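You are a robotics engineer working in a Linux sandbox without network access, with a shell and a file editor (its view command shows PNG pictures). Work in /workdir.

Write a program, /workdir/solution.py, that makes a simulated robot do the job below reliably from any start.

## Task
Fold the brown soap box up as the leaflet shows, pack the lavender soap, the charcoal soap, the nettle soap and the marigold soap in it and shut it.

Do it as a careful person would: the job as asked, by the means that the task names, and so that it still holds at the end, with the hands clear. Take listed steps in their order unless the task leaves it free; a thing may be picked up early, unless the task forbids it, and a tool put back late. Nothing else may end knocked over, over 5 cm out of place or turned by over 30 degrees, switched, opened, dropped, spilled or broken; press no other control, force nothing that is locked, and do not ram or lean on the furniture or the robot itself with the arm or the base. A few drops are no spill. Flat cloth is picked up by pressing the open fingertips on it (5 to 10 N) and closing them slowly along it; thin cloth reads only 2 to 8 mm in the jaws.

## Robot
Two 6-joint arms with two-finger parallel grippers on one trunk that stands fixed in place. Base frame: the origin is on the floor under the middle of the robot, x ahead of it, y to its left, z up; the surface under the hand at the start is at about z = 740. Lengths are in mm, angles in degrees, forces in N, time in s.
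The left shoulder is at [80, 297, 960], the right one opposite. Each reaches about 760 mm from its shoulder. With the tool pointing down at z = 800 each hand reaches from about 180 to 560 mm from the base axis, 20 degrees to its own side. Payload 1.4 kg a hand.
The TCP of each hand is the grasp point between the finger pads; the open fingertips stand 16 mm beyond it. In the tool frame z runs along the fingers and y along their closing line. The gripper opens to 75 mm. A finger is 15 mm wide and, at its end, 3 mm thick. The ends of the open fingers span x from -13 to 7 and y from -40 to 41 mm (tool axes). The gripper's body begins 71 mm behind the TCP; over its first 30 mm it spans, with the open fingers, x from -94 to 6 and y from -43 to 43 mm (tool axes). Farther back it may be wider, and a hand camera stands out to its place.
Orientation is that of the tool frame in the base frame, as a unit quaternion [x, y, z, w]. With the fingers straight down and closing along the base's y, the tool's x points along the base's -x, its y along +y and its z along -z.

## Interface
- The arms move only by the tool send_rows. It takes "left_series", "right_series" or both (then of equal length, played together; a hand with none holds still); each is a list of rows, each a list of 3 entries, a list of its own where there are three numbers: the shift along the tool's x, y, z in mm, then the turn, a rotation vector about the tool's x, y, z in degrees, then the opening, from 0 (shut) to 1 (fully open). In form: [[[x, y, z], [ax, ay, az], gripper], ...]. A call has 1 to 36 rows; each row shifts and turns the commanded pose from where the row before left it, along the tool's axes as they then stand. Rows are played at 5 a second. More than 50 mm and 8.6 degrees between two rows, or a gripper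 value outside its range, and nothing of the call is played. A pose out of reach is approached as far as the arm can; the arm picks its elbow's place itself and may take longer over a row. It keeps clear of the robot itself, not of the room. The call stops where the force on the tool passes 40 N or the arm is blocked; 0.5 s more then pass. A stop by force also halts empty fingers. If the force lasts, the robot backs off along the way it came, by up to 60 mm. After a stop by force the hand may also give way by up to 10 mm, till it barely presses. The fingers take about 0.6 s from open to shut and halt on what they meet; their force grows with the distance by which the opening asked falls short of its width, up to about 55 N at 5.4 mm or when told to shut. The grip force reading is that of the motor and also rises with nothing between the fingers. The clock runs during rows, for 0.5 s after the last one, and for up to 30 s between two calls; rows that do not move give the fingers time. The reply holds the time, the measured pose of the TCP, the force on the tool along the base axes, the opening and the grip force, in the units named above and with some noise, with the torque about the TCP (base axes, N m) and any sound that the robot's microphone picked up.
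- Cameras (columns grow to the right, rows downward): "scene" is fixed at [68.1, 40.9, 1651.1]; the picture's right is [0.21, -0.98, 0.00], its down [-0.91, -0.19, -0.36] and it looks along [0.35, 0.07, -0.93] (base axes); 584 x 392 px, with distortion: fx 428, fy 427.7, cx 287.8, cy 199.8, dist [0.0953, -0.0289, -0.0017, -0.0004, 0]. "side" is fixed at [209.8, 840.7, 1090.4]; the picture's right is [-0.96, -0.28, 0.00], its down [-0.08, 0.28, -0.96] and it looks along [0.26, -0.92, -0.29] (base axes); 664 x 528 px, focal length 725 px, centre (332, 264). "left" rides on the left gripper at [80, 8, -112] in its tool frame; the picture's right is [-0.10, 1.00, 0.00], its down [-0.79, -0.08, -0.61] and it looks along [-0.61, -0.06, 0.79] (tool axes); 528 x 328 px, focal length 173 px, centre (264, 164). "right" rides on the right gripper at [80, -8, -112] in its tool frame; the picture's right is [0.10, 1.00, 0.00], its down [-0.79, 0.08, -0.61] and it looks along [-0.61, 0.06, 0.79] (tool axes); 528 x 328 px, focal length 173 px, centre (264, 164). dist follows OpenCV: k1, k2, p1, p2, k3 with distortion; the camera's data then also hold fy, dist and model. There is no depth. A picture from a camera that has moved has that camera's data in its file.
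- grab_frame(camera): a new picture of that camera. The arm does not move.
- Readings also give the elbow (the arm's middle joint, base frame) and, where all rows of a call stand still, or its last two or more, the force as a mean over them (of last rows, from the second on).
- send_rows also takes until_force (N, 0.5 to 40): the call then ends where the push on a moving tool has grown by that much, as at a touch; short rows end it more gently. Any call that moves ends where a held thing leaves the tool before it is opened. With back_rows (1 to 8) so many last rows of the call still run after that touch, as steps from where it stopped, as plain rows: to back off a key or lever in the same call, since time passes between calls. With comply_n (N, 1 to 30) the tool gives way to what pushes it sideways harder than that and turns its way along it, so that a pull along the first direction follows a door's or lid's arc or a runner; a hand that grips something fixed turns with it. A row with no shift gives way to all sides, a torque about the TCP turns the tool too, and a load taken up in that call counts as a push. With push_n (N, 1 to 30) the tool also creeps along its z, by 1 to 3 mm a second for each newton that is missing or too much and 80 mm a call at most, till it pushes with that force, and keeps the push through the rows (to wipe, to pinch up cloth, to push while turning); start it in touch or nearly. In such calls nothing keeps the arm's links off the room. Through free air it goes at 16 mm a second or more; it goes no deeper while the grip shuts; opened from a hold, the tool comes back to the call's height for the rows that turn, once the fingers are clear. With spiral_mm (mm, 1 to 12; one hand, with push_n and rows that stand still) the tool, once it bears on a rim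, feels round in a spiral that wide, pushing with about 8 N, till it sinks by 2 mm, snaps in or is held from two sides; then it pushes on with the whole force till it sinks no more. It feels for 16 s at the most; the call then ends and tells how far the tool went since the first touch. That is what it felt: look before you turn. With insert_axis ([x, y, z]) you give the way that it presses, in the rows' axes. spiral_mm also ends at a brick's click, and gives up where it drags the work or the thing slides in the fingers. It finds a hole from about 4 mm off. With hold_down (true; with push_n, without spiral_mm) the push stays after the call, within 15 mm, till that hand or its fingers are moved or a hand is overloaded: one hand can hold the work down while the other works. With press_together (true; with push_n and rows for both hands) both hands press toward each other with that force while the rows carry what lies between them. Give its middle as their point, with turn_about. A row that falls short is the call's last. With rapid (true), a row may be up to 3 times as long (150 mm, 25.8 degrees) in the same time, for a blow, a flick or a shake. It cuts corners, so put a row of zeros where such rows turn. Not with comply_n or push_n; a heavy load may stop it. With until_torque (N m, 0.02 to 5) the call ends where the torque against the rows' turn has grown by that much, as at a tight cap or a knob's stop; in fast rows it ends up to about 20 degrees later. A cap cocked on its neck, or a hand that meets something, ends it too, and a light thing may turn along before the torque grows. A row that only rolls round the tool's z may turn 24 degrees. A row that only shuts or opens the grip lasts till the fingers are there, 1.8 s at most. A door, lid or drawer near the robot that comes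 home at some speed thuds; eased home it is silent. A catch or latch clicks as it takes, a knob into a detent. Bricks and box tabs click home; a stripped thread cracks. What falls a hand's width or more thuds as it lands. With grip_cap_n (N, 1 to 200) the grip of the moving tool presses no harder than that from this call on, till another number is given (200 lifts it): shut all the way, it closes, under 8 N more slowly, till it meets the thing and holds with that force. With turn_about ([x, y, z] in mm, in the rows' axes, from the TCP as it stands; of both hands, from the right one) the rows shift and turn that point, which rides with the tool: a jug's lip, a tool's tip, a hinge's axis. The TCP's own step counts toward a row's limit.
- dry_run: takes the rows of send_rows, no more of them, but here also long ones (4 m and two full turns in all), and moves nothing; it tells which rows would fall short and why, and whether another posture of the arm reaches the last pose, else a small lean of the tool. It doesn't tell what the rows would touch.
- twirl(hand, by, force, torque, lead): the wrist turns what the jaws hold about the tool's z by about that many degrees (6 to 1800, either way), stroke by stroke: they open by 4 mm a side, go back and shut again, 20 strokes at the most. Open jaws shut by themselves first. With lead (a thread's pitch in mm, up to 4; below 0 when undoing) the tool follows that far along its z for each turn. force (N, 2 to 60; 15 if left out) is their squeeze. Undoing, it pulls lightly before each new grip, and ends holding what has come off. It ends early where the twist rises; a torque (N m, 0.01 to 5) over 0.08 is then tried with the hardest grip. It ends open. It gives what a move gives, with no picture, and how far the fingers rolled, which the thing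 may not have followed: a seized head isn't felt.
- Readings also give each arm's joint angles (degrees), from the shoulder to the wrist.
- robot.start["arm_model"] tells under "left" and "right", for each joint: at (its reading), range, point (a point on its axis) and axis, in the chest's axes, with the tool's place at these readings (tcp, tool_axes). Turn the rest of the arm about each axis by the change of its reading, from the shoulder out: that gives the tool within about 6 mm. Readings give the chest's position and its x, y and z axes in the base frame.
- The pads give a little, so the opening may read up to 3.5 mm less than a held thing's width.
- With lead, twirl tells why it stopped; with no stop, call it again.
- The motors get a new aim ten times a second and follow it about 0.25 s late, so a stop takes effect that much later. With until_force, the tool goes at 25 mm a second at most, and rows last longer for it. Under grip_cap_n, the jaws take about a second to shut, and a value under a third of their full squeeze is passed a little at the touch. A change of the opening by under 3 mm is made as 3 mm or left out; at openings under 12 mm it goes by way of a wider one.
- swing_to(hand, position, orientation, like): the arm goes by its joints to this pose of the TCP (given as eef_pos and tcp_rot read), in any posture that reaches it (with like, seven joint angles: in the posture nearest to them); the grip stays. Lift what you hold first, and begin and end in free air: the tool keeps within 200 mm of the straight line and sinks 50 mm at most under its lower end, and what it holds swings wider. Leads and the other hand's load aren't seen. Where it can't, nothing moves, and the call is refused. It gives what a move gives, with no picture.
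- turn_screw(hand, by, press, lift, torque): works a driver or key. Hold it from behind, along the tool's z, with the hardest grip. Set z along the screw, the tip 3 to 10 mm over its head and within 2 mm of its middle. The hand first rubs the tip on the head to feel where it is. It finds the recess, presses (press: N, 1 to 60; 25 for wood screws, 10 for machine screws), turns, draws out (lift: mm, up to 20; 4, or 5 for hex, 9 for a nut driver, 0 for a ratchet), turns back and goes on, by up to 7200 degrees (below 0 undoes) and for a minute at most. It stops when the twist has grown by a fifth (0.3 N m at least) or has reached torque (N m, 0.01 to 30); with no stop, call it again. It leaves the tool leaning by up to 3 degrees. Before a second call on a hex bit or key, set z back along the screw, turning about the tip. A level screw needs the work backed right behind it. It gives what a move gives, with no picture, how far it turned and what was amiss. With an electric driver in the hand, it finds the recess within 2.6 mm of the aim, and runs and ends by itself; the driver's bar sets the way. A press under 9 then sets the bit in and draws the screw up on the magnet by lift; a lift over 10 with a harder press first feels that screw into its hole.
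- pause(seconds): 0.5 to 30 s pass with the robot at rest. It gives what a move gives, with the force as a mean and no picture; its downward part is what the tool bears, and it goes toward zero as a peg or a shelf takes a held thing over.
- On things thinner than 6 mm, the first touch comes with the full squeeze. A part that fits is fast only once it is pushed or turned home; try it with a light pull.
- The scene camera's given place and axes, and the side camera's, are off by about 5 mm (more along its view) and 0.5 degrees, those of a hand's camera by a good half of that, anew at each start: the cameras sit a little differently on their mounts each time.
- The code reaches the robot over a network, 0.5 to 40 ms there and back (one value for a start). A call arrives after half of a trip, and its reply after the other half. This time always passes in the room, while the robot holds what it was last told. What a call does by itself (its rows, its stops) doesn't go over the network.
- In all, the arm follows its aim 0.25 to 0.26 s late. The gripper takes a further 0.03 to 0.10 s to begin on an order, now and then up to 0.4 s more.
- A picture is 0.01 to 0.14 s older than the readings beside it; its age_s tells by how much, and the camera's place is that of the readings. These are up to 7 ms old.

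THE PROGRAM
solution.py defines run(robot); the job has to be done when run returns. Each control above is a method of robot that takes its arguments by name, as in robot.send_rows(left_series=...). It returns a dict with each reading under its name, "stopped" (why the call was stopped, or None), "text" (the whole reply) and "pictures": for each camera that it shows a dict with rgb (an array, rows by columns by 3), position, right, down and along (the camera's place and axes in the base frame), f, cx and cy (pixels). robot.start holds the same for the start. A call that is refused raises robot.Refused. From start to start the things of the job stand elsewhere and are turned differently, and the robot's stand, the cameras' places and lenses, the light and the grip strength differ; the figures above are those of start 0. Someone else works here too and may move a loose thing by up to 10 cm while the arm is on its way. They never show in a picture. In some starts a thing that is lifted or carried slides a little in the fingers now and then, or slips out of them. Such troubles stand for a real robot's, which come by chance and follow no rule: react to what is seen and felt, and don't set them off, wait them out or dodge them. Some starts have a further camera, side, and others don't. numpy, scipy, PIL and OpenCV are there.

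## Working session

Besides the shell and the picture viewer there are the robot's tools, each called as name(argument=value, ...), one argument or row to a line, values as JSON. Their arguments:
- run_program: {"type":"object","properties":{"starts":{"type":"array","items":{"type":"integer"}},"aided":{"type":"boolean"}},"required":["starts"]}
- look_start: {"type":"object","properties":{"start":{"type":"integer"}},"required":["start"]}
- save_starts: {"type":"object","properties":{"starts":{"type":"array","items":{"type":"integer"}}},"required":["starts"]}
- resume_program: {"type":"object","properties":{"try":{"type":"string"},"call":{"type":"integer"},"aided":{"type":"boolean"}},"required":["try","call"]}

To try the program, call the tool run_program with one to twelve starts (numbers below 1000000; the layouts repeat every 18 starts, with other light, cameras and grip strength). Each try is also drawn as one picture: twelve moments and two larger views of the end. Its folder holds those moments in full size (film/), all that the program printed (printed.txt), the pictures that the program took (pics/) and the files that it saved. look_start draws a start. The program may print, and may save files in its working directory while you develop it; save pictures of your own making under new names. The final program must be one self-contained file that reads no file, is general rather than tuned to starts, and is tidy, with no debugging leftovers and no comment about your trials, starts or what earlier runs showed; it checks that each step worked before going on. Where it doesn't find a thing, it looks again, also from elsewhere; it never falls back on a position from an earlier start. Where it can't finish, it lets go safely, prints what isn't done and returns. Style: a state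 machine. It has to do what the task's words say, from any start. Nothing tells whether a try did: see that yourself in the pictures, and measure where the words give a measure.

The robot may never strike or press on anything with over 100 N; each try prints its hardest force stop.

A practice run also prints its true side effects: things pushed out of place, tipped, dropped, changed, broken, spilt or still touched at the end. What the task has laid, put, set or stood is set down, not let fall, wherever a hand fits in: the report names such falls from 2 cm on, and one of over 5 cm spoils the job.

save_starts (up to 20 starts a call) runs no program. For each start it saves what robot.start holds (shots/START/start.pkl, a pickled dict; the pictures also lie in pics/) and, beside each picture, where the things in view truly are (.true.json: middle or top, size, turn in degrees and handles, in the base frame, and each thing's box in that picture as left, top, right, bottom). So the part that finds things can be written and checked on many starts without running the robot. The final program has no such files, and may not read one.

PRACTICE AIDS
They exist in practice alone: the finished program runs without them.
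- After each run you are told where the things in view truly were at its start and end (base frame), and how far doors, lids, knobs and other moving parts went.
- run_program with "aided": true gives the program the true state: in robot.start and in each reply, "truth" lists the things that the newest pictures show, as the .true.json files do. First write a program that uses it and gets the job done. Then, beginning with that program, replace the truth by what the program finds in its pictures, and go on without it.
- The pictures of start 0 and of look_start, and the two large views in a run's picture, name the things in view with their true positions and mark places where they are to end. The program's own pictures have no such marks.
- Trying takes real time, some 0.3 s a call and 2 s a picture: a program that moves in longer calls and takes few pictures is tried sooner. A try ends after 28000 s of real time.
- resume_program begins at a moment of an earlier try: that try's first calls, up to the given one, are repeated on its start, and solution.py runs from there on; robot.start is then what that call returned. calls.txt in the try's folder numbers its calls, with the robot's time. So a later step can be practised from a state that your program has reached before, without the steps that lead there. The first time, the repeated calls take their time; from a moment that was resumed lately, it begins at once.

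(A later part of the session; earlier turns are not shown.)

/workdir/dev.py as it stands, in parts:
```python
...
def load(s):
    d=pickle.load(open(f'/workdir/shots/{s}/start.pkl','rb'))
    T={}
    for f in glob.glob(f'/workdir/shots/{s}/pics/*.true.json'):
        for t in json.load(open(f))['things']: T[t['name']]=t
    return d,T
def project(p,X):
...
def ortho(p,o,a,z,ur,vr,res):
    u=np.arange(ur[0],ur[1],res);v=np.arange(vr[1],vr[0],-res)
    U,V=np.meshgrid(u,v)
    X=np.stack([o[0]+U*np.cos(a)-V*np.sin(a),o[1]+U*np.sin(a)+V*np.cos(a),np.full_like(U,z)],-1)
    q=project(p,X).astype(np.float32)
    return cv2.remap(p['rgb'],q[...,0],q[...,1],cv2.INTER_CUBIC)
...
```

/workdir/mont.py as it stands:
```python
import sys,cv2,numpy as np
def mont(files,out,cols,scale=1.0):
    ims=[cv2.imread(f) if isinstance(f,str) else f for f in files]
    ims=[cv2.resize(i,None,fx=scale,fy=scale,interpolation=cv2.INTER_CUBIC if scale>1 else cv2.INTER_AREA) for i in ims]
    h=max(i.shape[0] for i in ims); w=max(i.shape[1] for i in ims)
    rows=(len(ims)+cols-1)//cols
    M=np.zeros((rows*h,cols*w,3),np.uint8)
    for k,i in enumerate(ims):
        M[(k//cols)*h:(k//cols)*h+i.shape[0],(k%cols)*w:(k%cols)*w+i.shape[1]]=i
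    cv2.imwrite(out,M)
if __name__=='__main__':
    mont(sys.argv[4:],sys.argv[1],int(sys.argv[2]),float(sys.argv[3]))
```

```bash
cd /workdir; cat > lib0.py <<'E'
import numpy as np, pickle, cv2, time
from scipy.spatial.transform import Rotation as Rot
def rotv(v): return Rot.from_rotvec(np.radians(v)).as_matrix()
def Rz(a): return rotv([0,0,a])
def orient(heading,pitch=0,roll=0):
    """heading: where the tool's -x points; pitch>0: tip leads along heading; roll>0: tip leads to the left"""
    return Rz(heading)@rotv([0,-pitch,0])@rotv([roll,0,0])@np.diag([-1.,1,-1])
def ik(side,p,R):
    s=1 if side=='left' else -1
    W=p-166.3*R[:,2]-44*R[:,0]-np.array([60,300*s,960.])
    a=np.arctan2(W[1],W[0]);Q=Rz(-np.degrees(a))@R;z=Q[:,2]
    b=np.arcsin(z[1]);th=np.arctan2(-z[2],z[0])
    r=np.hypot(W[0],W[1])-20-74*np.cos(th);h=W[2]+74*np.sin(th)
    D=np.hypot(r,h);L1=264;L2=np.hypot(245,60)
    if D>L1+L2-0.5: return None
    j2=90-np.degrees(np.arctan2(h,r)+np.arccos((L1*L1+D*D-L2*L2)/(2*L1*D)))
    j3=180-np.degrees(np.arccos((L1*L1+L2*L2-D*D)/(2*L1*L2)))+np.degrees(np.arctan2(60,245))
    j4=np.degrees(th)+90-j2-j3
    x0=np.array([-np.sin(th),0,-np.cos(th)]);y0=np.cross(z,x0)
    j6=np.degrees(np.arctan2(Q[:,0]@y0,Q[:,0]@x0))
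    return np.array([-s*np.degrees(a),j2,j3,j4,90+s*np.degrees(b),-s*j6])
LO=np.array([-148,-88,2,-88,2,-118.]);HI=np.array([173,118,175,88,178,118.])
def margin(side,p,R):
    q=ik(side,np.asarray(p,float),R)
    if q is None: return -99
    return min((q-LO).min(),(HI-q).min(),q[2]-20)
class Arm:
    def __init__(s,bot,side):
        s.bot=bot;s.side=side;s.sync();s.g=min(1,bot.r[side+'_width']/74.9)
    @property
    def p(s): return np.array(s.bot.r[s.side+'_eef_pos'])
    @property
    def R(s): return Rot.from_quat(s.bot.r[s.side+'_tcp_rot']).as_matrix()
    @property
    def F(s): return np.array(s.bot.r.get(s.side+'_mean force',s.bot.r[s.side+'_force']))
    @property
    def q(s): return np.array(s.bot.r[s.side+'_joint angles'])[[0,1,3,4,5,6]]
    def sync(s): s.cp=s.p;s.cR=s.R
    def rows(s,way,step=30,turn=8):
        out=[];p,R,g=s.cp,s.cR,s.g
        for w in way:
            p1=p if w[0] is None else np.array(w[0],float);R1=R if len(w)<2 or w[1] is None else w[1];g1=g if len(w)<3 or w[2] is None else w[2]
            rv=Rot.from_matrix(R.T@R1).as_rotvec(degrees=True)
            n=max(1,int(np.ceil(max(np.linalg.norm(p1-p)/step,np.linalg.norm(rv)/turn)-1e-6)))
            for i in range(1,n+1): out.append((p+(p1-p)*i/n,R@rotv(rv*i/n),g1))
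            p,R,g=p1,R1,g1
        return out
    def go(s,p=None,R=None,g=None,step=30,turn=8,**kw): return s.bot.play({s:s.rows([(p,R,g)],step,turn)},**kw)
    def path(s,way,step=30,turn=8,**kw): return s.bot.play({s:s.rows(way,step,turn)},**kw)
    def say(s,tag=''):
        print(tag,s.side[0],'t',s.bot.r['t'],'cmd',np.round(s.cp,1),'err',np.round(s.p-s.cp,1),np.round(Rot.from_matrix(s.R@s.cR.T).as_rotvec(degrees=True),1),'F',np.round(s.F,1),'w',s.bot.r[s.side+'_width'])
class Bot:
    def __init__(s,robot):
        s.robot=robot;s.r=robot.start;s.L=Arm(s,'left');s.R=Arm(s,'right');s.log=[];s.T={};s.n=0
        s.truth(robot.start)
    def truth(s,r):
        for t in r.get('truth',[]): s.T[t['name'].replace('brown soap box','').strip() or 'box']=t
    def play(s,plans,**kw):
        n=max(len(v) for v in plans.values())
        for a,v in plans.items():
            while len(v)<n: v.append(v[-1])
        for i in range(0,n,36):
            args={}
            for a,v in plans.items():
                ser=[]
                for p,R,g in v[i:i+36]:
                    ser.append([(a.cR.T@(p-a.cp)).tolist(),Rot.from_matrix(a.cR.T@R).as_rotvec(degrees=True).tolist(),float(g)])
                    a.cp,a.cR,a.g=p,R,g
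                args[a.side+'_series']=ser
            s.r=r=s.robot.send_rows(**args,**kw);s.n+=1
            extra=[l for l in r['text'].split('\n') if not l.startswith(('t:','left_','right_','chest','left joints allow','right joints allow'))]
            if extra: print('   !',s.n,extra)
            if r['stopped'] or any('out of reach' in l for l in extra):
                print('   stopped:',r['stopped'])
                for a in plans: a.sync()
                return False
        return True
    def pause(s,t=0.5): s.r=s.robot.pause(seconds=t);s.n+=1
    def look(s,cam,tag=''):
        r=s.robot.grab_frame(camera=cam);s.n+=1;s.truth(r);p=r['pictures'][cam]
        s.log.append(dict(tag=tag,cam=cam,pic=p,r={k:v for k,v in s.r.items() if k not in('pictures','text')},truth=r.get('truth'),cmd={a.side:(a.cp,a.cR) for a in(s.L,s.R)}))
        s.seen=[t['name'].replace('brown soap box','').strip() or 'box' for t in r.get('truth',[])]
        return p
    def angles(s):
        print('   call',s.n,'box',s.T['box']['centre'],s.T['box']['yaw'],s.T['box']['tilt'],{n:s.T[n]['now'] for n in s.seen if 'now' in s.T[n] and abs(s.T[n]['now'])>0.5})
    def save(s): pickle.dump(s.log,open('log.pkl','wb'))
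    def frame(s):
        b=s.T['box'];a=b['yaw']+90
        return np.array([b['centre'][0],b['centre'][1],740.]),a
E
python3 - <<'E'
from lib0 import *;from dev import load;from kin import Kin
d,T=load(0)
for side in('left','right'):
    K=Kin(d['arm_model'][side])
    for q in([10,30,70,50,100,30],[-20,10,100,20,60,-80]):
        print(np.round(ik(side,*K.fk(q)),1))
E
cat > e1.py <<'E'
def run(robot):
    b=Bot(robot);o,a=b.frame();B=lambda u,v,z:o+Rz(a)@[u,v,z]
    b.L.go([250,330,1000],orient(0))
    for arm,s in((b.R,-1),(b.L,1)):
        for k,(u,v,z,h,pt,ro,g) in enumerate([(0,40,150,30,0,0,1),(0,40,80,30,0,0,1),(0,0,60,80,10,0,0),(80,0,100,60,20,0,0),(150,40,100,30,25,0,0),(200,20,100,0,30,0,1),(-20,80,60,-30,0,0,0),(-60,20,60,100,0,0,0),(0,60,50,30,0,20,0),(0,60,50,30,20,-20,0),(0,40,80,30,0,0,1)]):
            p=B(u,s*v,z);R=orient(-s*h,pt,-s*ro)
            print(k,'margin',round(margin(arm.side,p,R)))
            if margin(arm.side,p,R)<2: continue
            arm.go(p,R,g);arm.say();b.pause();arm.say()
            b.look(arm.side,k)
            if k in(2,6,7): b.look('side',k)
        if s<0:
            arm.go(B(150,0,200),orient(20,40))
            arm.go(B(260,0,190),orient(10,45));b.pause();b.look('right','leaf')
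            arm.go(B(150,0,200),orient(20,40))
            for i in range(6):
                arm.go(arm.cp+[0,-3,0]);arm.say();arm.go(arm.cp+[0,3,0]);arm.say()
        arm.go([250,330*s,1000],orient(0));arm.say()
    b.look('scene')
    b.save()
E
cat lib0.py e1.py > solution.py
```

```text
[ 10.  30.  70.  50. 100.  30.]
[-20.  10. 100.  20.  60. -80.]
[ 10.  30.  70.  50. 100.  30.]
[-20.  10. 100.  20.  60. -80.]
```

run_program(
  starts=[0],
  aided=true,
)

```text
start 0: the program ran to its end; ended at 82 s after 90 calls; force stops 0; side effects: none; picture: runs/003_start0/film.png
truly, at the start (base frame, mm): brown soap box middle [325.0, 96.0, 741.0], turned -82.0 degrees; lavender soap middle [343.0, 277.0, 752.0], turned 17.0 degrees; brown soap box inside top [326.0, 96.0, 743.0], turned -82.0 degrees; charcoal soap middle [444.0, 305.0, 752.0], turned -85.0 degrees; nettle soap middle [276.0, -133.0, 752.0], turned -134.0 degrees; marigold soap middle [426.0, -130.0, 752.0], turned 116.0 degrees; brown soap box right side middle [341.0, -14.0, 741.0], turned to 0.0 degrees (shut 90.0, open 0.0); brown soap box right front ear middle [247.0, -28.0, 741.0], turned to 0.0 degrees (shut 90.0, open 0.0); brown soap box right back ear middle [433.0, 0.0, 741.0], turned to 0.0 degrees (shut 90.0, open 0.0); brown soap box front wall middle [232.0, 82.0, 741.0], turned to -0.0 degrees (shut 90.0, open 0.0); brown soap box left side middle [308.0, 206.0, 741.0], turned to 0.0 degrees (shut 90.0, open 0.0); brown soap box wall top middle [209.0, 79.0, 741.0], turned to 0.0 degrees (shut 90.0, open 0.0); brown soap box inner wall middle [187.0, 75.0, 741.0], turned to 0.0 degrees (shut 90.0, open 0.0); brown soap box back wall middle [417.0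, 110.0, 741.0], turned to -0.0 degrees (shut 90.0, open 0.0); brown soap box left front ear middle [214.0, 192.0, 741.0], turned to 0.0 degrees (shut 90.0, open 0.0); brown soap box left back ear middle [400.0, 219.0, 741.0], turned to 0.0 degrees (shut 90.0, open 0.0)
truly, at the end (base frame, mm): brown soap box middle [325.0, 96.0, 741.0], turned -82.0 degrees; lavender soap middle [343.0, 277.0, 752.0], turned 17.0 degrees; brown soap box inside top [326.0, 96.0, 743.0], turned -82.0 degrees; charcoal soap middle [444.0, 305.0, 752.0], turned -85.0 degrees; nettle soap middle [276.0, -133.0, 752.0], turned -134.0 degrees; marigold soap middle [426.0, -130.0, 752.0], turned 116.0 degrees; brown soap box left side middle [308.0, 206.0, 741.0], turned to 0.0 degrees (shut 90.0, open 0.0); brown soap box left front ear middle [214.0, 192.0, 741.0], turned to 0.0 degrees (shut 90.0, open 0.0); gift crate middle [308.0, 500.0, 756.0], turned -90.0 degrees; brown soap box left back ear middle [400.0, 219.0, 741.0], turned to 0.0 degrees (shut 90.0, open 0.0); brown soap box front wall middle [232.0, 82.0, 741.0], turned to -0.0 degrees (shut 90.0, open 0.0); brown soap box wall top middle [209.0, 79.0, 741.0], turned to 0.0 degrees (shut 90.0, open 0.0); brown soap box inner wall middle [187.0, 75.0, 741.0], turned to 0.0 degrees (shut 90.0, open 0.0); brown soap box left lid wing middle [493.0, 224.0, 741.0], turned to 0.0 degrees (shut 90.0, open 0.0); brown soap box back wall middle [417.0, 110.0, 741.0], turned to -0.0 degrees (shut 90.0, open 0.0); brown soap box right front ear middle [247.0, -28.0, 741.0], turned to 0.0 degrees (shut 90.0, open 0.0)
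truly, parts that move: brown soap box right side turns from 90 (shut) to 0 (open) degrees: 0 at the start, 0 to 0 on the way, 0 at the end; brown soap box right front ear turns from 90 (shut) to 0 (open) degrees: 0 at the start, 0 to 0 on the way, 0 at the end; brown soap box right back ear turns from 90 (shut) to 0 (open) degrees: 0 at the start, 0 to 0 on the way, 0 at the end; brown soap box front wall turns from 90 (shut) to 0 (open) degrees: -0 at the start, -0 to -0 on the way, -0 at the end; brown soap box left side turns from 90 (shut) to 0 (open) degrees: 0 at the start, 0 to 0 on the way, 0 at the end; brown soap box wall top turns from 90 (shut) to 0 (open) degrees: 0 at the start, 0 to 0 on the way, 0 at the end; brown soap box inner wall turns from 90 (shut) to 0 (open) degrees: 0 at the start, 0 to 0 on the way, 0 at the end; brown soap box back wall turns from 90 (shut) to 0 (open) degrees: -0 at the start, -0 to -0 on the way, -0 at the end
r [ 1.2 -3.1 -5.4] [-0.6  0.3 -0.6] F [-10.  -12.   -3.4] w 74.9
 r t 47.6 cmd [ 250. -330. 1000.] err [-1.8  2.  -1.7] [-0.3  0.5 -0.7] F [-0.6  0.6  0.1] w 74.9
0 margin 30
 l t 49.7 cmd [319.4 135.6 890. ] err [-1.8  1.5  0.9] [0.2 0.2 0.2] F [ 3.  -1.7 -0.2] w 74.9
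 l t 50.7 cmd [319.4 135.6 890. ] err [-1.9  1.2  0.7] [0.1 0.3 0.2] F [0.7 0.  0.3] w 74.9
1 margin 44
 l t 51.9 cmd [319.4 135.6 820. ] err [-0.  -1.2  1.7] [-0.1 -0.1  0.1] F [-0.4  0.3  1.2] w 74.9
 l t 52.9 cmd [319.4 135.6 820. ] err [-0.1 -1.   1.9] [-0.1 -0.1  0.1] F [-0.1  0.2  0.8] w 74.9
2 margin 57
 l t 54.8 cmd [325.  96. 800.] err [-0.3  0.9 -0.7] [0.2 0.1 0.3] F [ 1.6 -2.1 -0.2] w 0.0
 l t 55.8 cmd [325.  96. 800.] err [-0.3  1.2 -0.8] [0.2 0.1 0.3] F [ 1.  -0.8 -0.4] w 0.0
3 margin 56
 l t 57.0 cmd [404.2 107.1 840. ] err [-0.3 -0.3 -0.4] [ 0.1 -0.1 -0.2] F [-2.2 -0.1 -0.4] w 0.0
 l t 58.0 cmd [404.2 107.1 840. ] err [-0.1 -0.1 -0.3] [ 0.1 -0.1 -0.2] F [-0.  -0.6 -0.3] w 0.0
4 margin 63
 l t 59.3 cmd [468.  156.5 840. ] err [-3.7 -1.2  1.1] [-0.1  0.1 -0.4] F [-5.8  1.2  0. ] w 0.0
 l t 60.3 cmd [468.  156.5 840. ] err [-3.7 -1.4  1.3] [-0.1  0.1 -0.4] F [-2.2  0.2  0.3] w 0.0
5 margin 64
 l t 61.6 cmd [520.3 143.6 840. ] err [-1.7  0.4  0.5] [-0.2 -0.  -0.1] F [-9.2  3.7  0.4] w 74.9
 l t 62.6 cmd [520.3 143.6 840. ] err [-1.6 -0.1  1. ] [-0.3 -0.1 -0.2] F [-2.7  1.4  0.2] w 74.9
6 margin 48
 l t 64.8 cmd [294.1 172.4 800. ] err [ 1.3 -0.  -1.8] [ 0.3 -0.2 -0.2] F [ 0.3 -1.   0.1] w 0.0
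 l t 65.8 cmd [294.1 172.4 800. ] err [ 1.4 -0.  -1.7] [ 0.3 -0.2 -0.2] F [ 1.6 -0.8 -0.8] w 0.0
7 margin 51
 l t 69.7 cmd [262.8 107.5 800. ] err [ 0.6  1.5 -1.4] [0.2 0.3 0.3] F [ 2.2 -2.9 -0.7] w 0.0
 l t 70.7 cmd [262.8 107.5 800. ] err [-0.1  1.4 -1.3] [0.3 0.2 0.3] F [ 1.2 -1.2 -0.7] w 0.0
8 margin 49
 l t 73.3 cmd [316.6 155.4 790. ] err [-1.   0.1  0.7] [ 0.3 -0.5 -0.2] F [0.6 1.  0.2] w 0.0
 l t 74.3 cmd [316.6 155.4 790. ] err [-1.3  0.3  0.8] [ 0.4 -0.3 -0.3] F [-1.8  0.4  0.7] w 0.0
9 margin 40
 l t 76.0 cmd [316.6 155.4 790. ] err [-1.5  1.8 -0.6] [ 0.3  0.5 -0. ] F [-1.9  3.9  1.3] w 0.0
 l t 77.0 cmd [316.6 155.4 790. ] err [-1.5  1.7 -0.5] [ 0.1  0.5 -0. ] F [0.1 0.6 0.1] w 0.0
10 margin 44
 l t 78.3 cmd [319.4 135.6 820. ] err [-1.  -0.   1.1] [ 0.2 -0.3 -0. ] F [-7.   2.6  1.1] w 74.9
 l t 79.3 cmd [319.4 135.6 820. ] err [-0.2 -0.3  0.9] [ 0.2 -0.5 -0. ] F [-2.   0.6 -0.1] w 74.9
 l t 81.8 cmd [ 250.  330. 1000.] err [ 0.  -0.5 -2.2] [0.3 0.3 0. ] F [-0.5 -1.3 -2. ] w 74.9
```

```bash
cd /workdir; head -48 runs/003_start0/printed.txt | awk 'NR%3==0 || NR>33' | cut -c1-130; ls runs/003_start0 runs/003_start0/pics | tr '\n' ' '; ls *.pkl
```

```text
 r t 3.7 cmd [330.6  56.4 890. ] err [ 1.1 -0.6  0.6] [ 0.3 -0.3 -0.2] F [-1.2 -1.6 -0.6] w 74.9
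 r t 5.8 cmd [330.6  56.4 820. ] err [ 0.5 -0.4  3.3] [ 0.2 -0.3 -0.3] F [-1.1 -1.4  0.5] w 74.9
 r t 8.8 cmd [325.  96. 800.] err [ 0.2 -2.2 -2.9] [-0.4  0.1 -0.4] F [ 2.5  2.8 -0.3] w 0.0
 r t 11.0 cmd [404.2 107.1 840. ] err [-0.4  0.9  2.4] [ 0.3 -0.2  0.3] F [-3.  -3.2 -0.2] w 0.0
 r t 13.3 cmd [479.1  77.3 840. ] err [-0.7  0.8  3.2] [ 0.2 -0.2  0.6] F [-2.4 -2.1  0.1] w 0.0
 r t 15.6 cmd [316.3  14.  800. ] err [-0.6 -2.5 -2.8] [-0.7  0.2  0.1] F [ 2.8  2.9 -0.4] w 0.0
 r t 20.6 cmd [268.4  67.8 800. ] err [ 0.2 -2.1 -2.5] [-0.5  0.1 -0.2] F [ 1.8  3.7 -1. ] w 0.0
 r t 24.1 cmd [333.4  36.6 790. ] err [-1.6 -2.1 -3.9] [-0.6  0.3  0.2] F [ 3.4  2.5 -1.5] w 0.0
 r t 26.8 cmd [333.4  36.6 790. ] err [0.1 0.3 3.5] [ 0.4 -0.2 -0. ] F [ 0.8 -0.3  0.8] w 0.0
 r t 29.2 cmd [330.6  56.4 820. ] err [-0.4 -0.1  1.5] [ 0.  -0.5  0. ] F [-7.6 -7.7 -1.5] w 74.9
   stopped: None
 r t 35.8 cmd [473.5 113.9 940. ] err [ 1.3 -2.2 -9.9] [-1.   0.7 -0.7] F [1.7 3.1 0.1] w 74.9
 r t 36.5 cmd [473.5 116.9 940. ] err [ 2.1 -3.3 -5.3] [-0.6  0.3 -0.7] F [-3.9 -2.9 -1.6] w 74.9
 r t 37.2 cmd [473.5 113.9 940. ] err [  1.3  -2.7 -10.1] [-1.1  0.6 -0.9] F [2.  2.  0.8] w 74.9
 r t 37.9 cmd [473.5 116.9 940. ] err [ 2.6 -2.8 -2.6] [-0.4  0.1 -0.8] F [-1.5 -2.6 -0.9] w 74.9
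 r t 38.6 cmd [473.5 113.9 940. ] err [ 1.  -2.4 -9.5] [-1.   0.6 -0.7] F [1.3 1.9 0.5] w 74.9
 r t 39.3 cmd [473.5 116.9 940. ] err [ 1.7 -2.8 -4.7] [-0.6  0.2 -0.7] F [ -8.3 -10.8  -3.4] w 74.9
 r t 40.0 cmd [473.5 113.9 940. ] err [  0.7  -2.9 -11. ] [-1.1  0.7 -0.8] F [3.5 4.5 0. ] w 74.9
 r t 40.7 cmd [473.5 116.9 940. ] err [ 2.  -2.3 -2.3] [-0.3 -0.  -0.6] F [6.4 6.6 2.8] w 74.9
 r t 41.5 cmd [473.5 113.9 940. ] err [ 1.1 -3.1 -9.6] [-1.   0.7 -0.7] F [5.6 6.9 0.8] w 74.9
 r t 42.3 cmd [473.5 116.9 940. ] err [ 1.5 -4.  -5.8] [-0.8  0.4 -0.6] F [-6.8 -8.2 -3.2] w 74.9
 r t 43.0 cmd [473.5 113.9 940. ] err [ 0.4 -1.3 -7.8] [-0.8  0.5 -0.6] F [ 9.7 11.6  3.6] w 74.9
 r t 43.7 cmd [473.5 116.9 940. ] err [ 1.2 -3.1 -5.4] [-0.6  0.3 -0.6] F [-10.  -12.   -3.4] w 74.9
 r t 47.6 cmd [ 250. -330. 1000.] err [-1.8  2.  -1.7] [-0.3  0.5 -0.7] F [-0.6  0.6  0.1] w 74.9
0 margin 30
 l t 49.7 cmd [319.4 135.6 890. ] err [-1.8  1.5  0.9] [0.2 0.2 0.2] F [ 3.  -1.7 -0.2] w 74.9
runs/003_start0: calls.txt film film.png log.pkl pics printed.txt solution.py  runs/003_start0/pics: 000_left.json 000_left.png 000_right.json 000_right.png 000_scene.json 000_scene.png 000_side.json 000_side.png 004_right.json 004_right.png 008_right.json 008_right.png 011_right.json 011_right.png 012_side.json 012_side.png 016_right.json 016_right.png 019_right.json 019_right.png 023_right.json 023_right.png 024_side.json 024_side.png 027_right.json 027_right.png 028_side.json 028_side.png 032_right.json 032_right.png 035_right.json 035_right.png 039_right.json 039_right.png 043_right.json 043_right.png 063_left.json 063_left.png 067_left.json 067_left.png 070_left.json 070_left.png 071_side.json 071_side.png 075_left.json 075_left.png 078_left.json 078_left.png 081_left.json 081_left.png 085_left.json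 085_left.png 086_side.json 086_side.png 090_left.json 090_left.png 091_side.json 091_side.png 094_left.json 094_left.png 098_left.json 098_left.png 101_left.json 101_left.png 104_scene.json 104_scene.png ls: cannot access '*.pkl': No such file or directory
```

```bash
cd /workdir; grep -A1 '!' runs/003_start0/printed.txt | cut -c1-250; P=runs/003_start0/pics; python3 mont.py v/a.png 3 1.1 $P/004_right.png $P/008_right.png $P/011_right.png $P/016_right.png $P/019_right.png $P/027_right.png $P/043_right.png $P/063_left.png $P/078_left.png;  python3 mont.py v/b.png 3 1 $P/012_side.png $P/024_side.png $P/028_side.png $P/071_side.png $P/086_side.png $P/091_side.png
```

```text
   ! 36 ['right hand out of reach, approached as far as the arm can: row 2 (row 2: the arm is stretched; short by 23.0 mm and 2.0 degrees)']
   stopped: None
```

View /workdir/v/a.png

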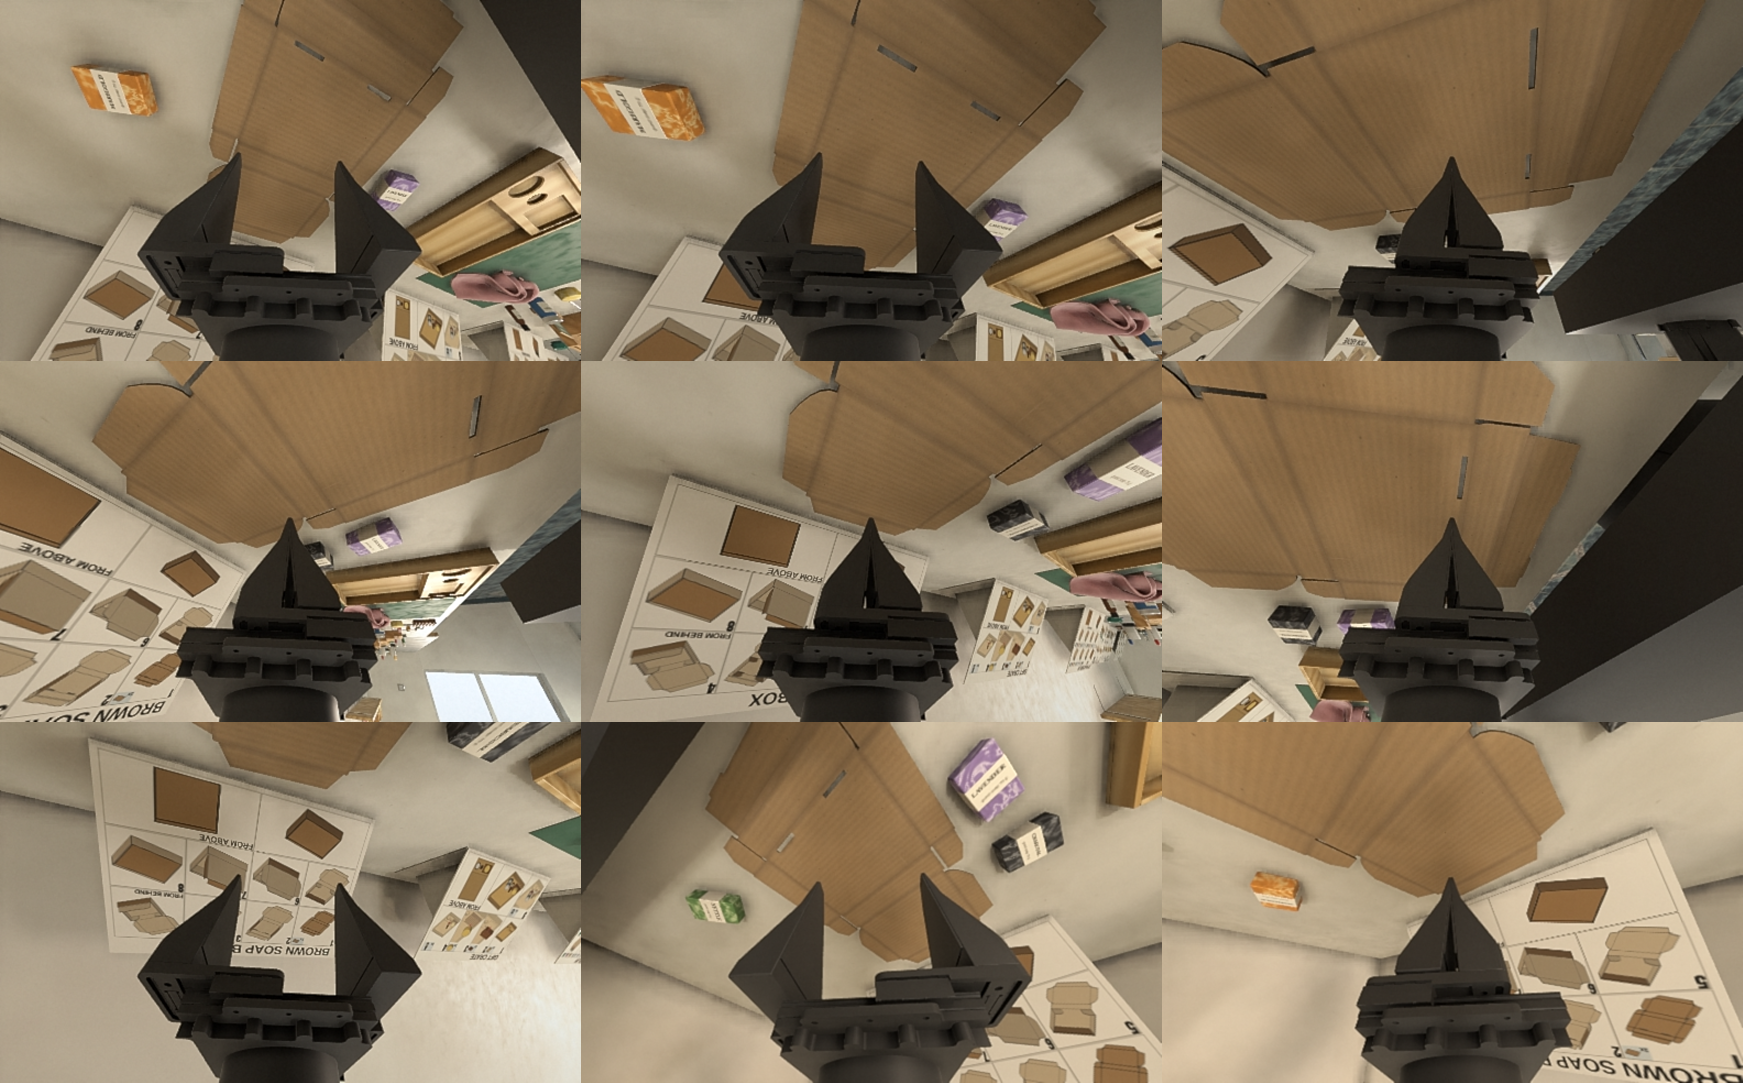

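View /workdir/v/b.png

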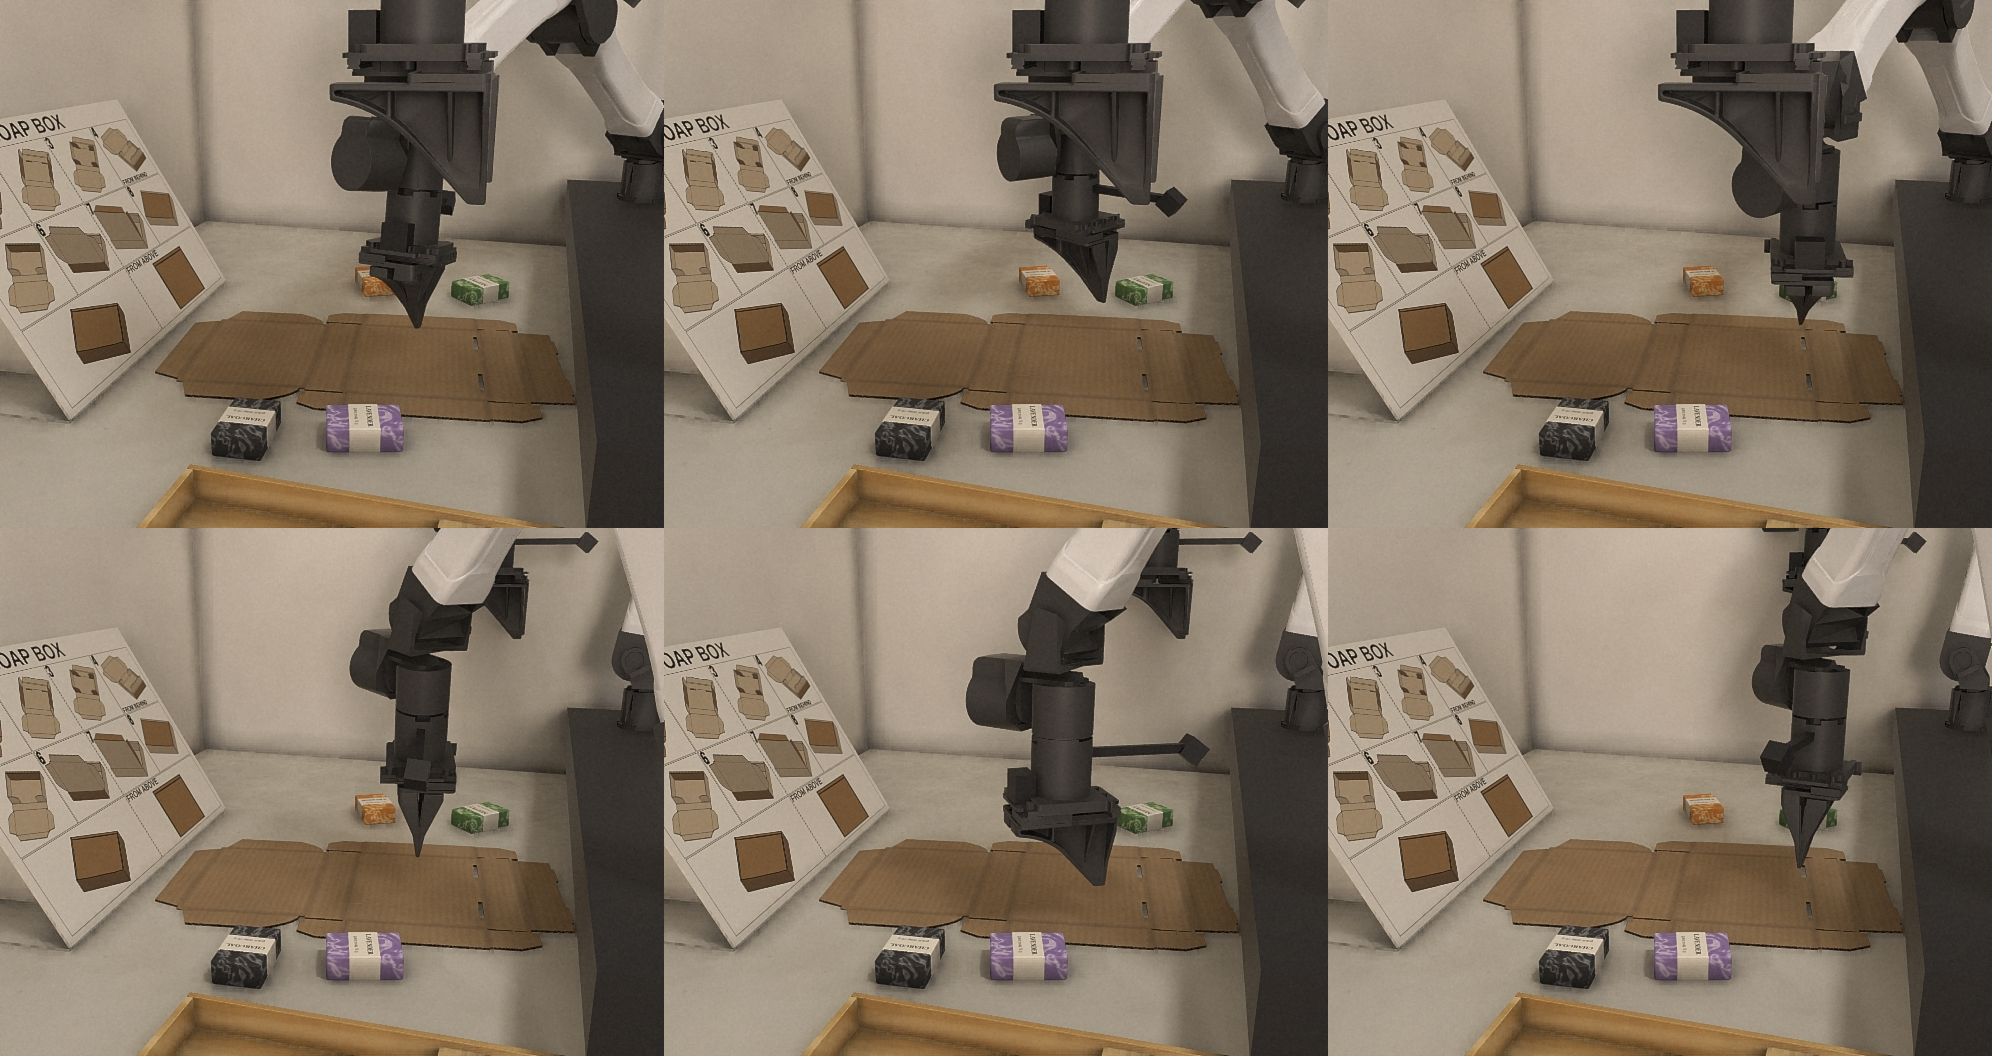

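```bash
cd /workdir; python3 - <<'E'
import cv2,numpy as np
from mont import mont
P='runs/003_start0/pics/'
a=cv2.imread(P+'019_right.png')[90:328,0:260][::-1,::-1]
b=cv2.imread(P+'016_right.png')[90:328,0:260][::-1,::-1]
c=cv2.imread('shots/4/pics/000_side.png')[60:360,0:290]
mont([a,c],'v/a.png',2,3.2)
a=cv2.imread(P+'012_side.png')[30:220,320:510]
b=cv2.imread(P+'071_side.png')[200:340,350:490]
c=cv2.imread(P+'011_right.png')[130:270,190:330]
mont([cv2.resize(x,(620,620),interpolation=cv2.INTER_CUBIC) for x in(a,b,c)],'v/b.png',3,1)
E
```

```text
(no output)
```

View /workdir/v/a.png

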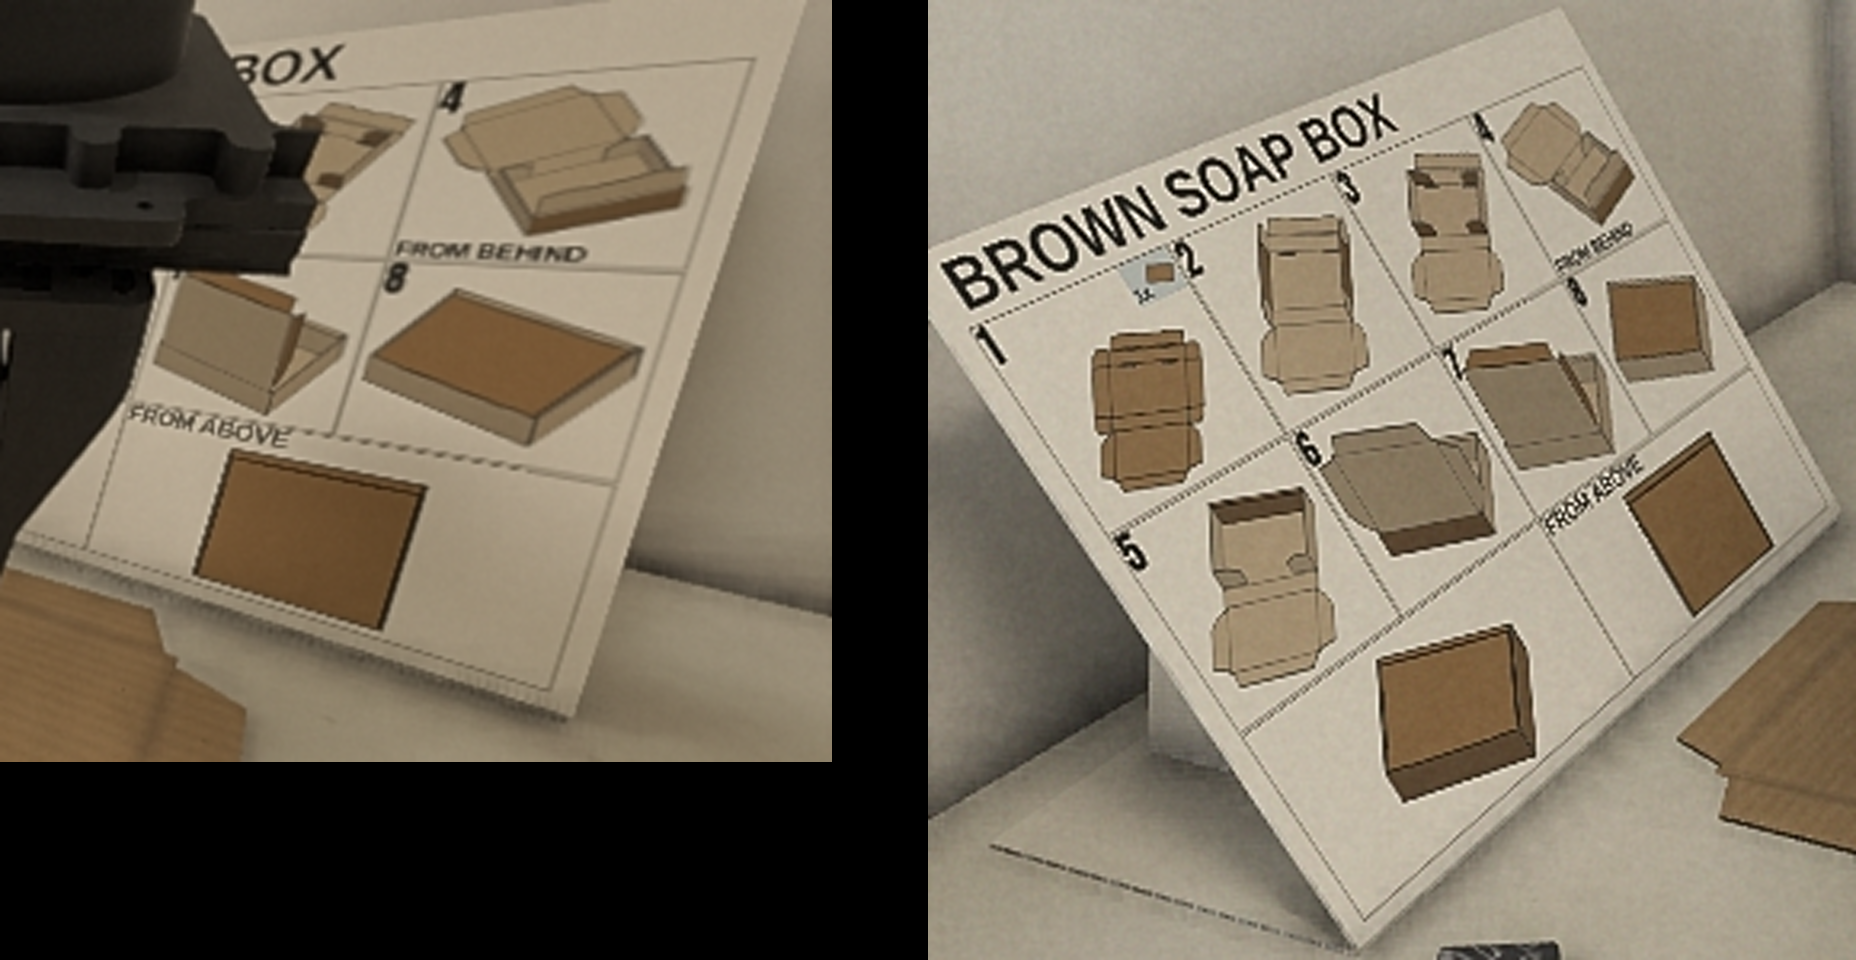

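View /workdir/v/b.png

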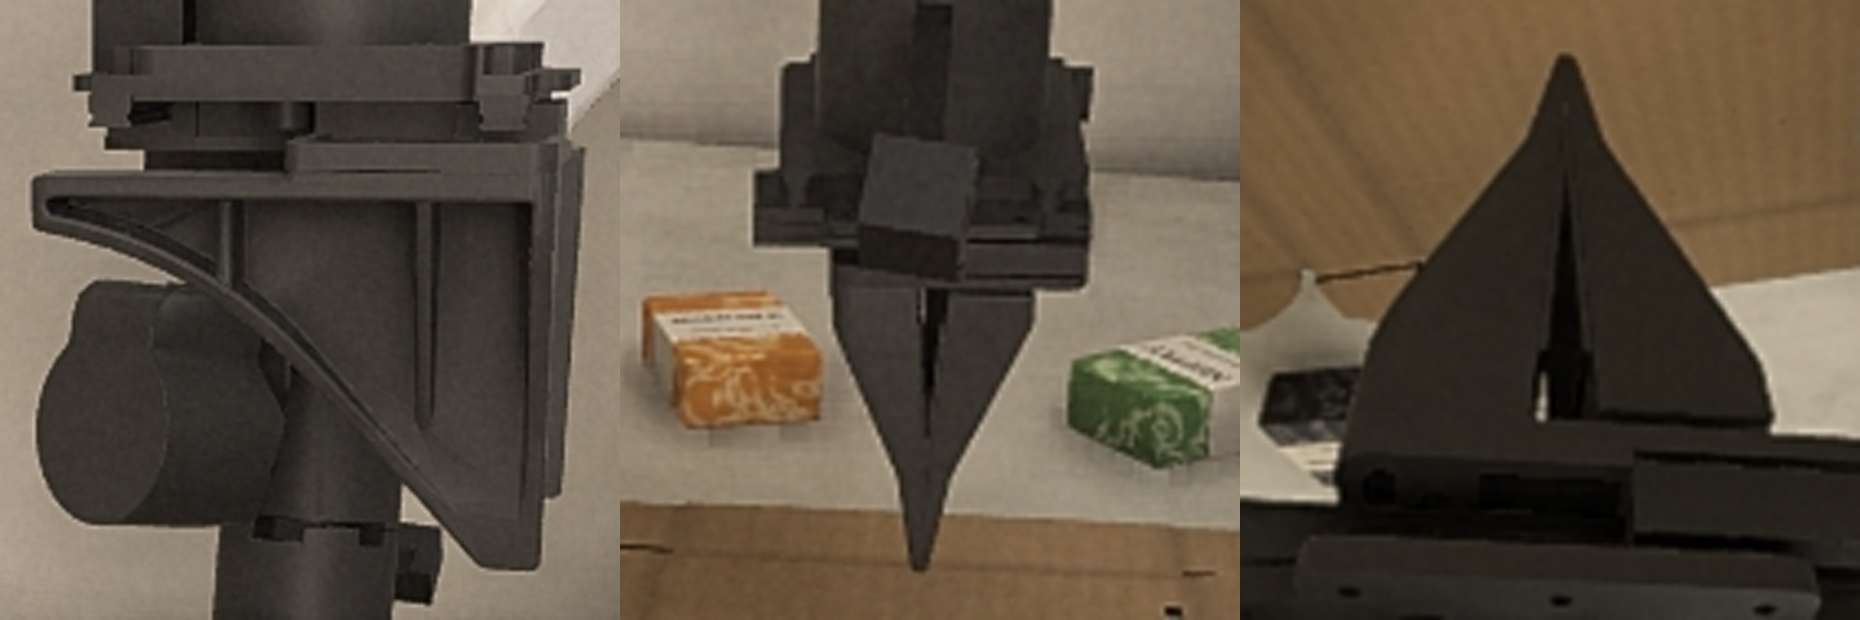

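```bash
cd /workdir
cat > fit0.py <<'E'
from dev import *
from scipy.spatial.transform import Rotation as Rot
from scipy.ndimage import map_coordinates
HALF=[(-157,0),(-157,32),(-160,33),(-160,67),(-157,68),(-157,86),(-120,86),(-113,86),(-113,91),(-71,91),(-71,94),(-119,94),(-119,118),(-102,128),(-71,128),(-71,130.7),(71,130.7),(71,128),(98,128),(115,118),(115,94),(71,94),(71,90),(113,90),(113,86.3),(117,86.3),(124,100),(136,111),(150,117),(235,117),(246,87),(251,86.3),(251,80),(283,69),(283,0)]
def outline(H): return np.array(H+[(u,-v) for u,v in H[::-1]][1:-1],float)
def samples(P,step=3,skip=3):
    X=[];N=[]
    for a,b in zip(P,np.roll(P,-1,0)):
        L=np.linalg.norm(b-a)
        if L<2*skip+1: continue
        d=(b-a)/L
        for t in np.arange(skip,L-skip+.01,step):
            x=a+d*t
            if 85<abs(x[1])<96 and (-122<x[0]<-69 or 69<x[0]<116): continue
            X.append(x);N.append([-d[1],d[0]])
    return np.array(X),np.array(N)
def cardness(rgb):
    f=cv2.GaussianBlur(rgb.astype(np.float32),(0,0),0.6)+4
    return np.log(f[...,0]/f[...,2]),f
def fit(p,o,a,H=HALF,rng=(14,8,5,3,2,2)):
    X,N=samples(outline(H));c,s=np.cos(a),np.sin(a);R=np.array([[c,-s,0],[s,c,0],[0,0,1]])
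    X=np.c_[X,np.full(len(X),742.6)]@R.T+[o[0],o[1],0];N=np.c_[N,0*N[:,0]]@R.T
    k,f=cardness(p['rgb']);p=dict(p);h,w=k.shape;g=f.mean(2)
    for r in rng:
        Xs=X.copy();Xs[((p['position']-X)*N).sum(1)>0,2]=740
        q=project(p,Xs);T=np.cross(N,[0,0,1]);t=project(p,Xs+T)-q;n=np.c_[-t[:,1],t[:,0]];n/=np.linalg.norm(n,axis=1)[:,None]
        n*=np.sign(((project(p,Xs+N)-q)*n).sum(1))[:,None]
        ok=((Xs-p['position'])@p['along']>20)&(q[:,0]>3)&(q[:,0]<w-4)&(q[:,1]>3)&(q[:,1]<h-4)
        S=np.arange(-r-3,r+3.1,0.5);Q=q[:,None]+n[:,None]*S[None,:,None]
        K=map_coordinates(k,[Q[...,1],Q[...,0]],order=1,mode='nearest');G=map_coordinates(g,[Q[...,1],Q[...,0]],order=1,mode='nearest')
        D=(K[:,4:-8]-K[:,8:-4]);ins=K[:,:-12];out=K[:,12:]
        D=D*((ins>0.5)&(ins<1.15)&(out<0.45)&(G[:,12:]>75))
        i=D.argmax(1);m=D[np.arange(len(D)),i];ok&=m>0.15
        idx=np.clip(i[:,None]+np.arange(-2,3),0,D.shape[1]-1);W=np.take_along_axis(D,idx,1).clip(1e-6)**2
        d=(W*S[6:-6][idx]).sum(1)/W.sum(1)
        tgt=(q+n*d[:,None])[ok];nn=n[ok];XX=Xs[ok]
        for it in range(5):
            def mv(x):
                r_=Rot.from_rotvec(x[3:]/200).as_matrix();pp=dict(p);pp['position']=p['position']+x[:3]
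                for kx in('right','down','along'):pp[kx]=r_@p[kx]
                return pp
            res=lambda x:((project(mv(x),XX)-tgt)*nn).sum(1)
            r0=res(np.zeros(6));J=np.array([res(e*.01)-r0 for e in np.eye(6)]).T/.01
            wgt=1/(1+(r0/max(0.5,r/4))**2)
            p=mv(-np.linalg.solve(J.T@(J*wgt[:,None])+1e-3*np.eye(6),J.T@(r0*wgt)))
    return p,tgt,r0,XX
def camR(p): return Rot.from_matrix(np.c_[p['right'],p['down'],p['along']]).as_matrix()
if __name__=='__main__':
    log=pickle.load(open('runs/003_start0/log.pkl','rb'));o=np.array([325,96.]);a=np.radians(8.4)
    acc=[];ims=[]
    for e in log:
        if e['cam'] not in('left','right') or e['tag']=='leaf':continue
        p,tgt,r0,XX=fit(e['pic'],o,a)
        Rd=camR(p)@camR(e['pic']).T;tcp=np.array(e['r'][e['cam']+'_eef_pos'])
        print(e['cam'],e['tag'],len(r0),'rms %.2f'%np.sqrt(np.median(r0**2)),'dcam',np.round(p['position']-e['pic']['position'],1),'rot',np.round(Rot.from_matrix(Rd).as_rotvec(degrees=True),1),'dtcp',np.round(p['position']+Rd@(tcp-e['pic']['position'])-tcp,1))
        ims.append(ortho(p,o,a,742.6,(-170,295),(-140,140),0.25))
    pickle.dump(ims,open('/tmp/o.pkl','wb'))
    from mont import mont
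    out=[]
    for im in(ims[1],ims[3]):
        im=im[...,::-1].copy();P=outline(HALF)
        cv2.polylines(im,[np.int32(np.c_[(P[:,0]+170)*4,(140-P[:,1])*4])],True,(0,255,0),1)
        out.append(im)
    cv2.imwrite('v/a.png',np.hstack([out[0][:,:900],out[1][:,900:]]))
E
python3 fit0.py
```

```text
right 0 261 rms 0.13 dcam [-1.7 -5.8 -1.9] rot [ 1.   0.4 -1.1] dtcp [-1.5 -5.1 -1.5]
right 1 175 rms 0.11 dcam [-0.  -6.  -2.3] rot [ 1.   0.6 -1. ] dtcp [-0.5 -5.1 -2.2]
right 2 214 rms 0.32 dcam [-4.2 -5.5 -2.6] rot [ 0.   0.3 -1.3] dtcp [-2.5 -5.7 -2.6]
right 3 236 rms 0.32 dcam [-8.9  0.8 -1.1] rot [-0.5  0.  -1.1] dtcp [-6.9 -0.8 -2. ]
right 4 196 rms 0.27 dcam [-9.   4.   1.8] rot [-0.8  0.1 -1. ] dtcp [-8.   1.2  0.7]
right 6 184 rms 0.33 dcam [ 1.7 -3.4 -2.1] rot [ 0.3 -0.  -0.9] dtcp [ 1.2 -4.1 -2.2]
right 7 177 rms 0.13 dcam [-1.4 -4.8 -3.6] rot [-0.   0.7 -1.1] dtcp [-1.4 -4.4 -3.3]
right 8 214 rms 0.13 dcam [-0.8 -3.9 -0.9] rot [ 0.5  0.6 -0.5] dtcp [-1.3 -3.3 -0.7]
right 9 205 rms 0.10 dcam [-3.1 -3.  -1.2] rot [ 0.1  0.6 -0.6] dtcp [-3.6 -4.1 -2.3]
right 10 178 rms 0.12 dcam [-0.6 -5.  -2.4] rot [ 1.   0.6 -0.8] dtcp [-1.1 -4.  -2.3]
left 0 288 rms 0.37 dcam [ 1.3  1.5 -2.9] rot [ 0.4 -0.2  1.5] dtcp [ 2.8  4.  -2.9]
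left 1 220 rms 0.19 dcam [ 2.4  2.1 -2.9] rot [0.2 0.  1.2] dtcp [ 3.3  4.  -3.1]
left 2 191 rms 0.09 dcam [-7.5  1.7 -3.2] rot [ 0.4 -0.8  2.3] dtcp [-2.3  2.9 -3.7]
left 3 219 rms 0.30 dcam [ 6.3  0.7 -0.7] rot [0.3 0.8 0.4] dtcp [ 5.9  1.4 -1.9]
left 4 200 rms 0.35 dcam [-2.2 -8.9  4. ] rot [1.3 0.4 1.7] dtcp [-0.7 -4.4  1.9]
left 5 150 rms 0.39 dcam [ 0.7 -1.  -1.9] rot [ 0.3 -0.6  0.8] dtcp [ 1.4  1.1 -0.6]
left 6 186 rms 0.36 dcam [ 10.8 -10.3   4.5] rot [3.3 1.1 1.3] dtcp [ 7.9 -2.4  5.3]
left 7 161 rms 0.07 dcam [ 7.  -1.7  1.2] rot [1.7 0.6 0.5] dtcp [ 6.4  1.5 -0.8]
left 8 241 rms 0.12 dcam [-0.2 -1.3 -2.1] rot [ 0.6 -0.2  0.8] dtcp [ 1.2  0.3 -2.7]
left 9 205 rms 0.06 dcam [-3.1  0.   0.6] rot [ 0.6 -0.4  1.3] dtcp [-1.9  3.4  1. ]
left 10 222 rms 0.19 dcam [ 2.1  0.9 -3.1] rot [ 0.3 -0.1  1. ] dtcp [ 3.2  2.7 -3.2]
```

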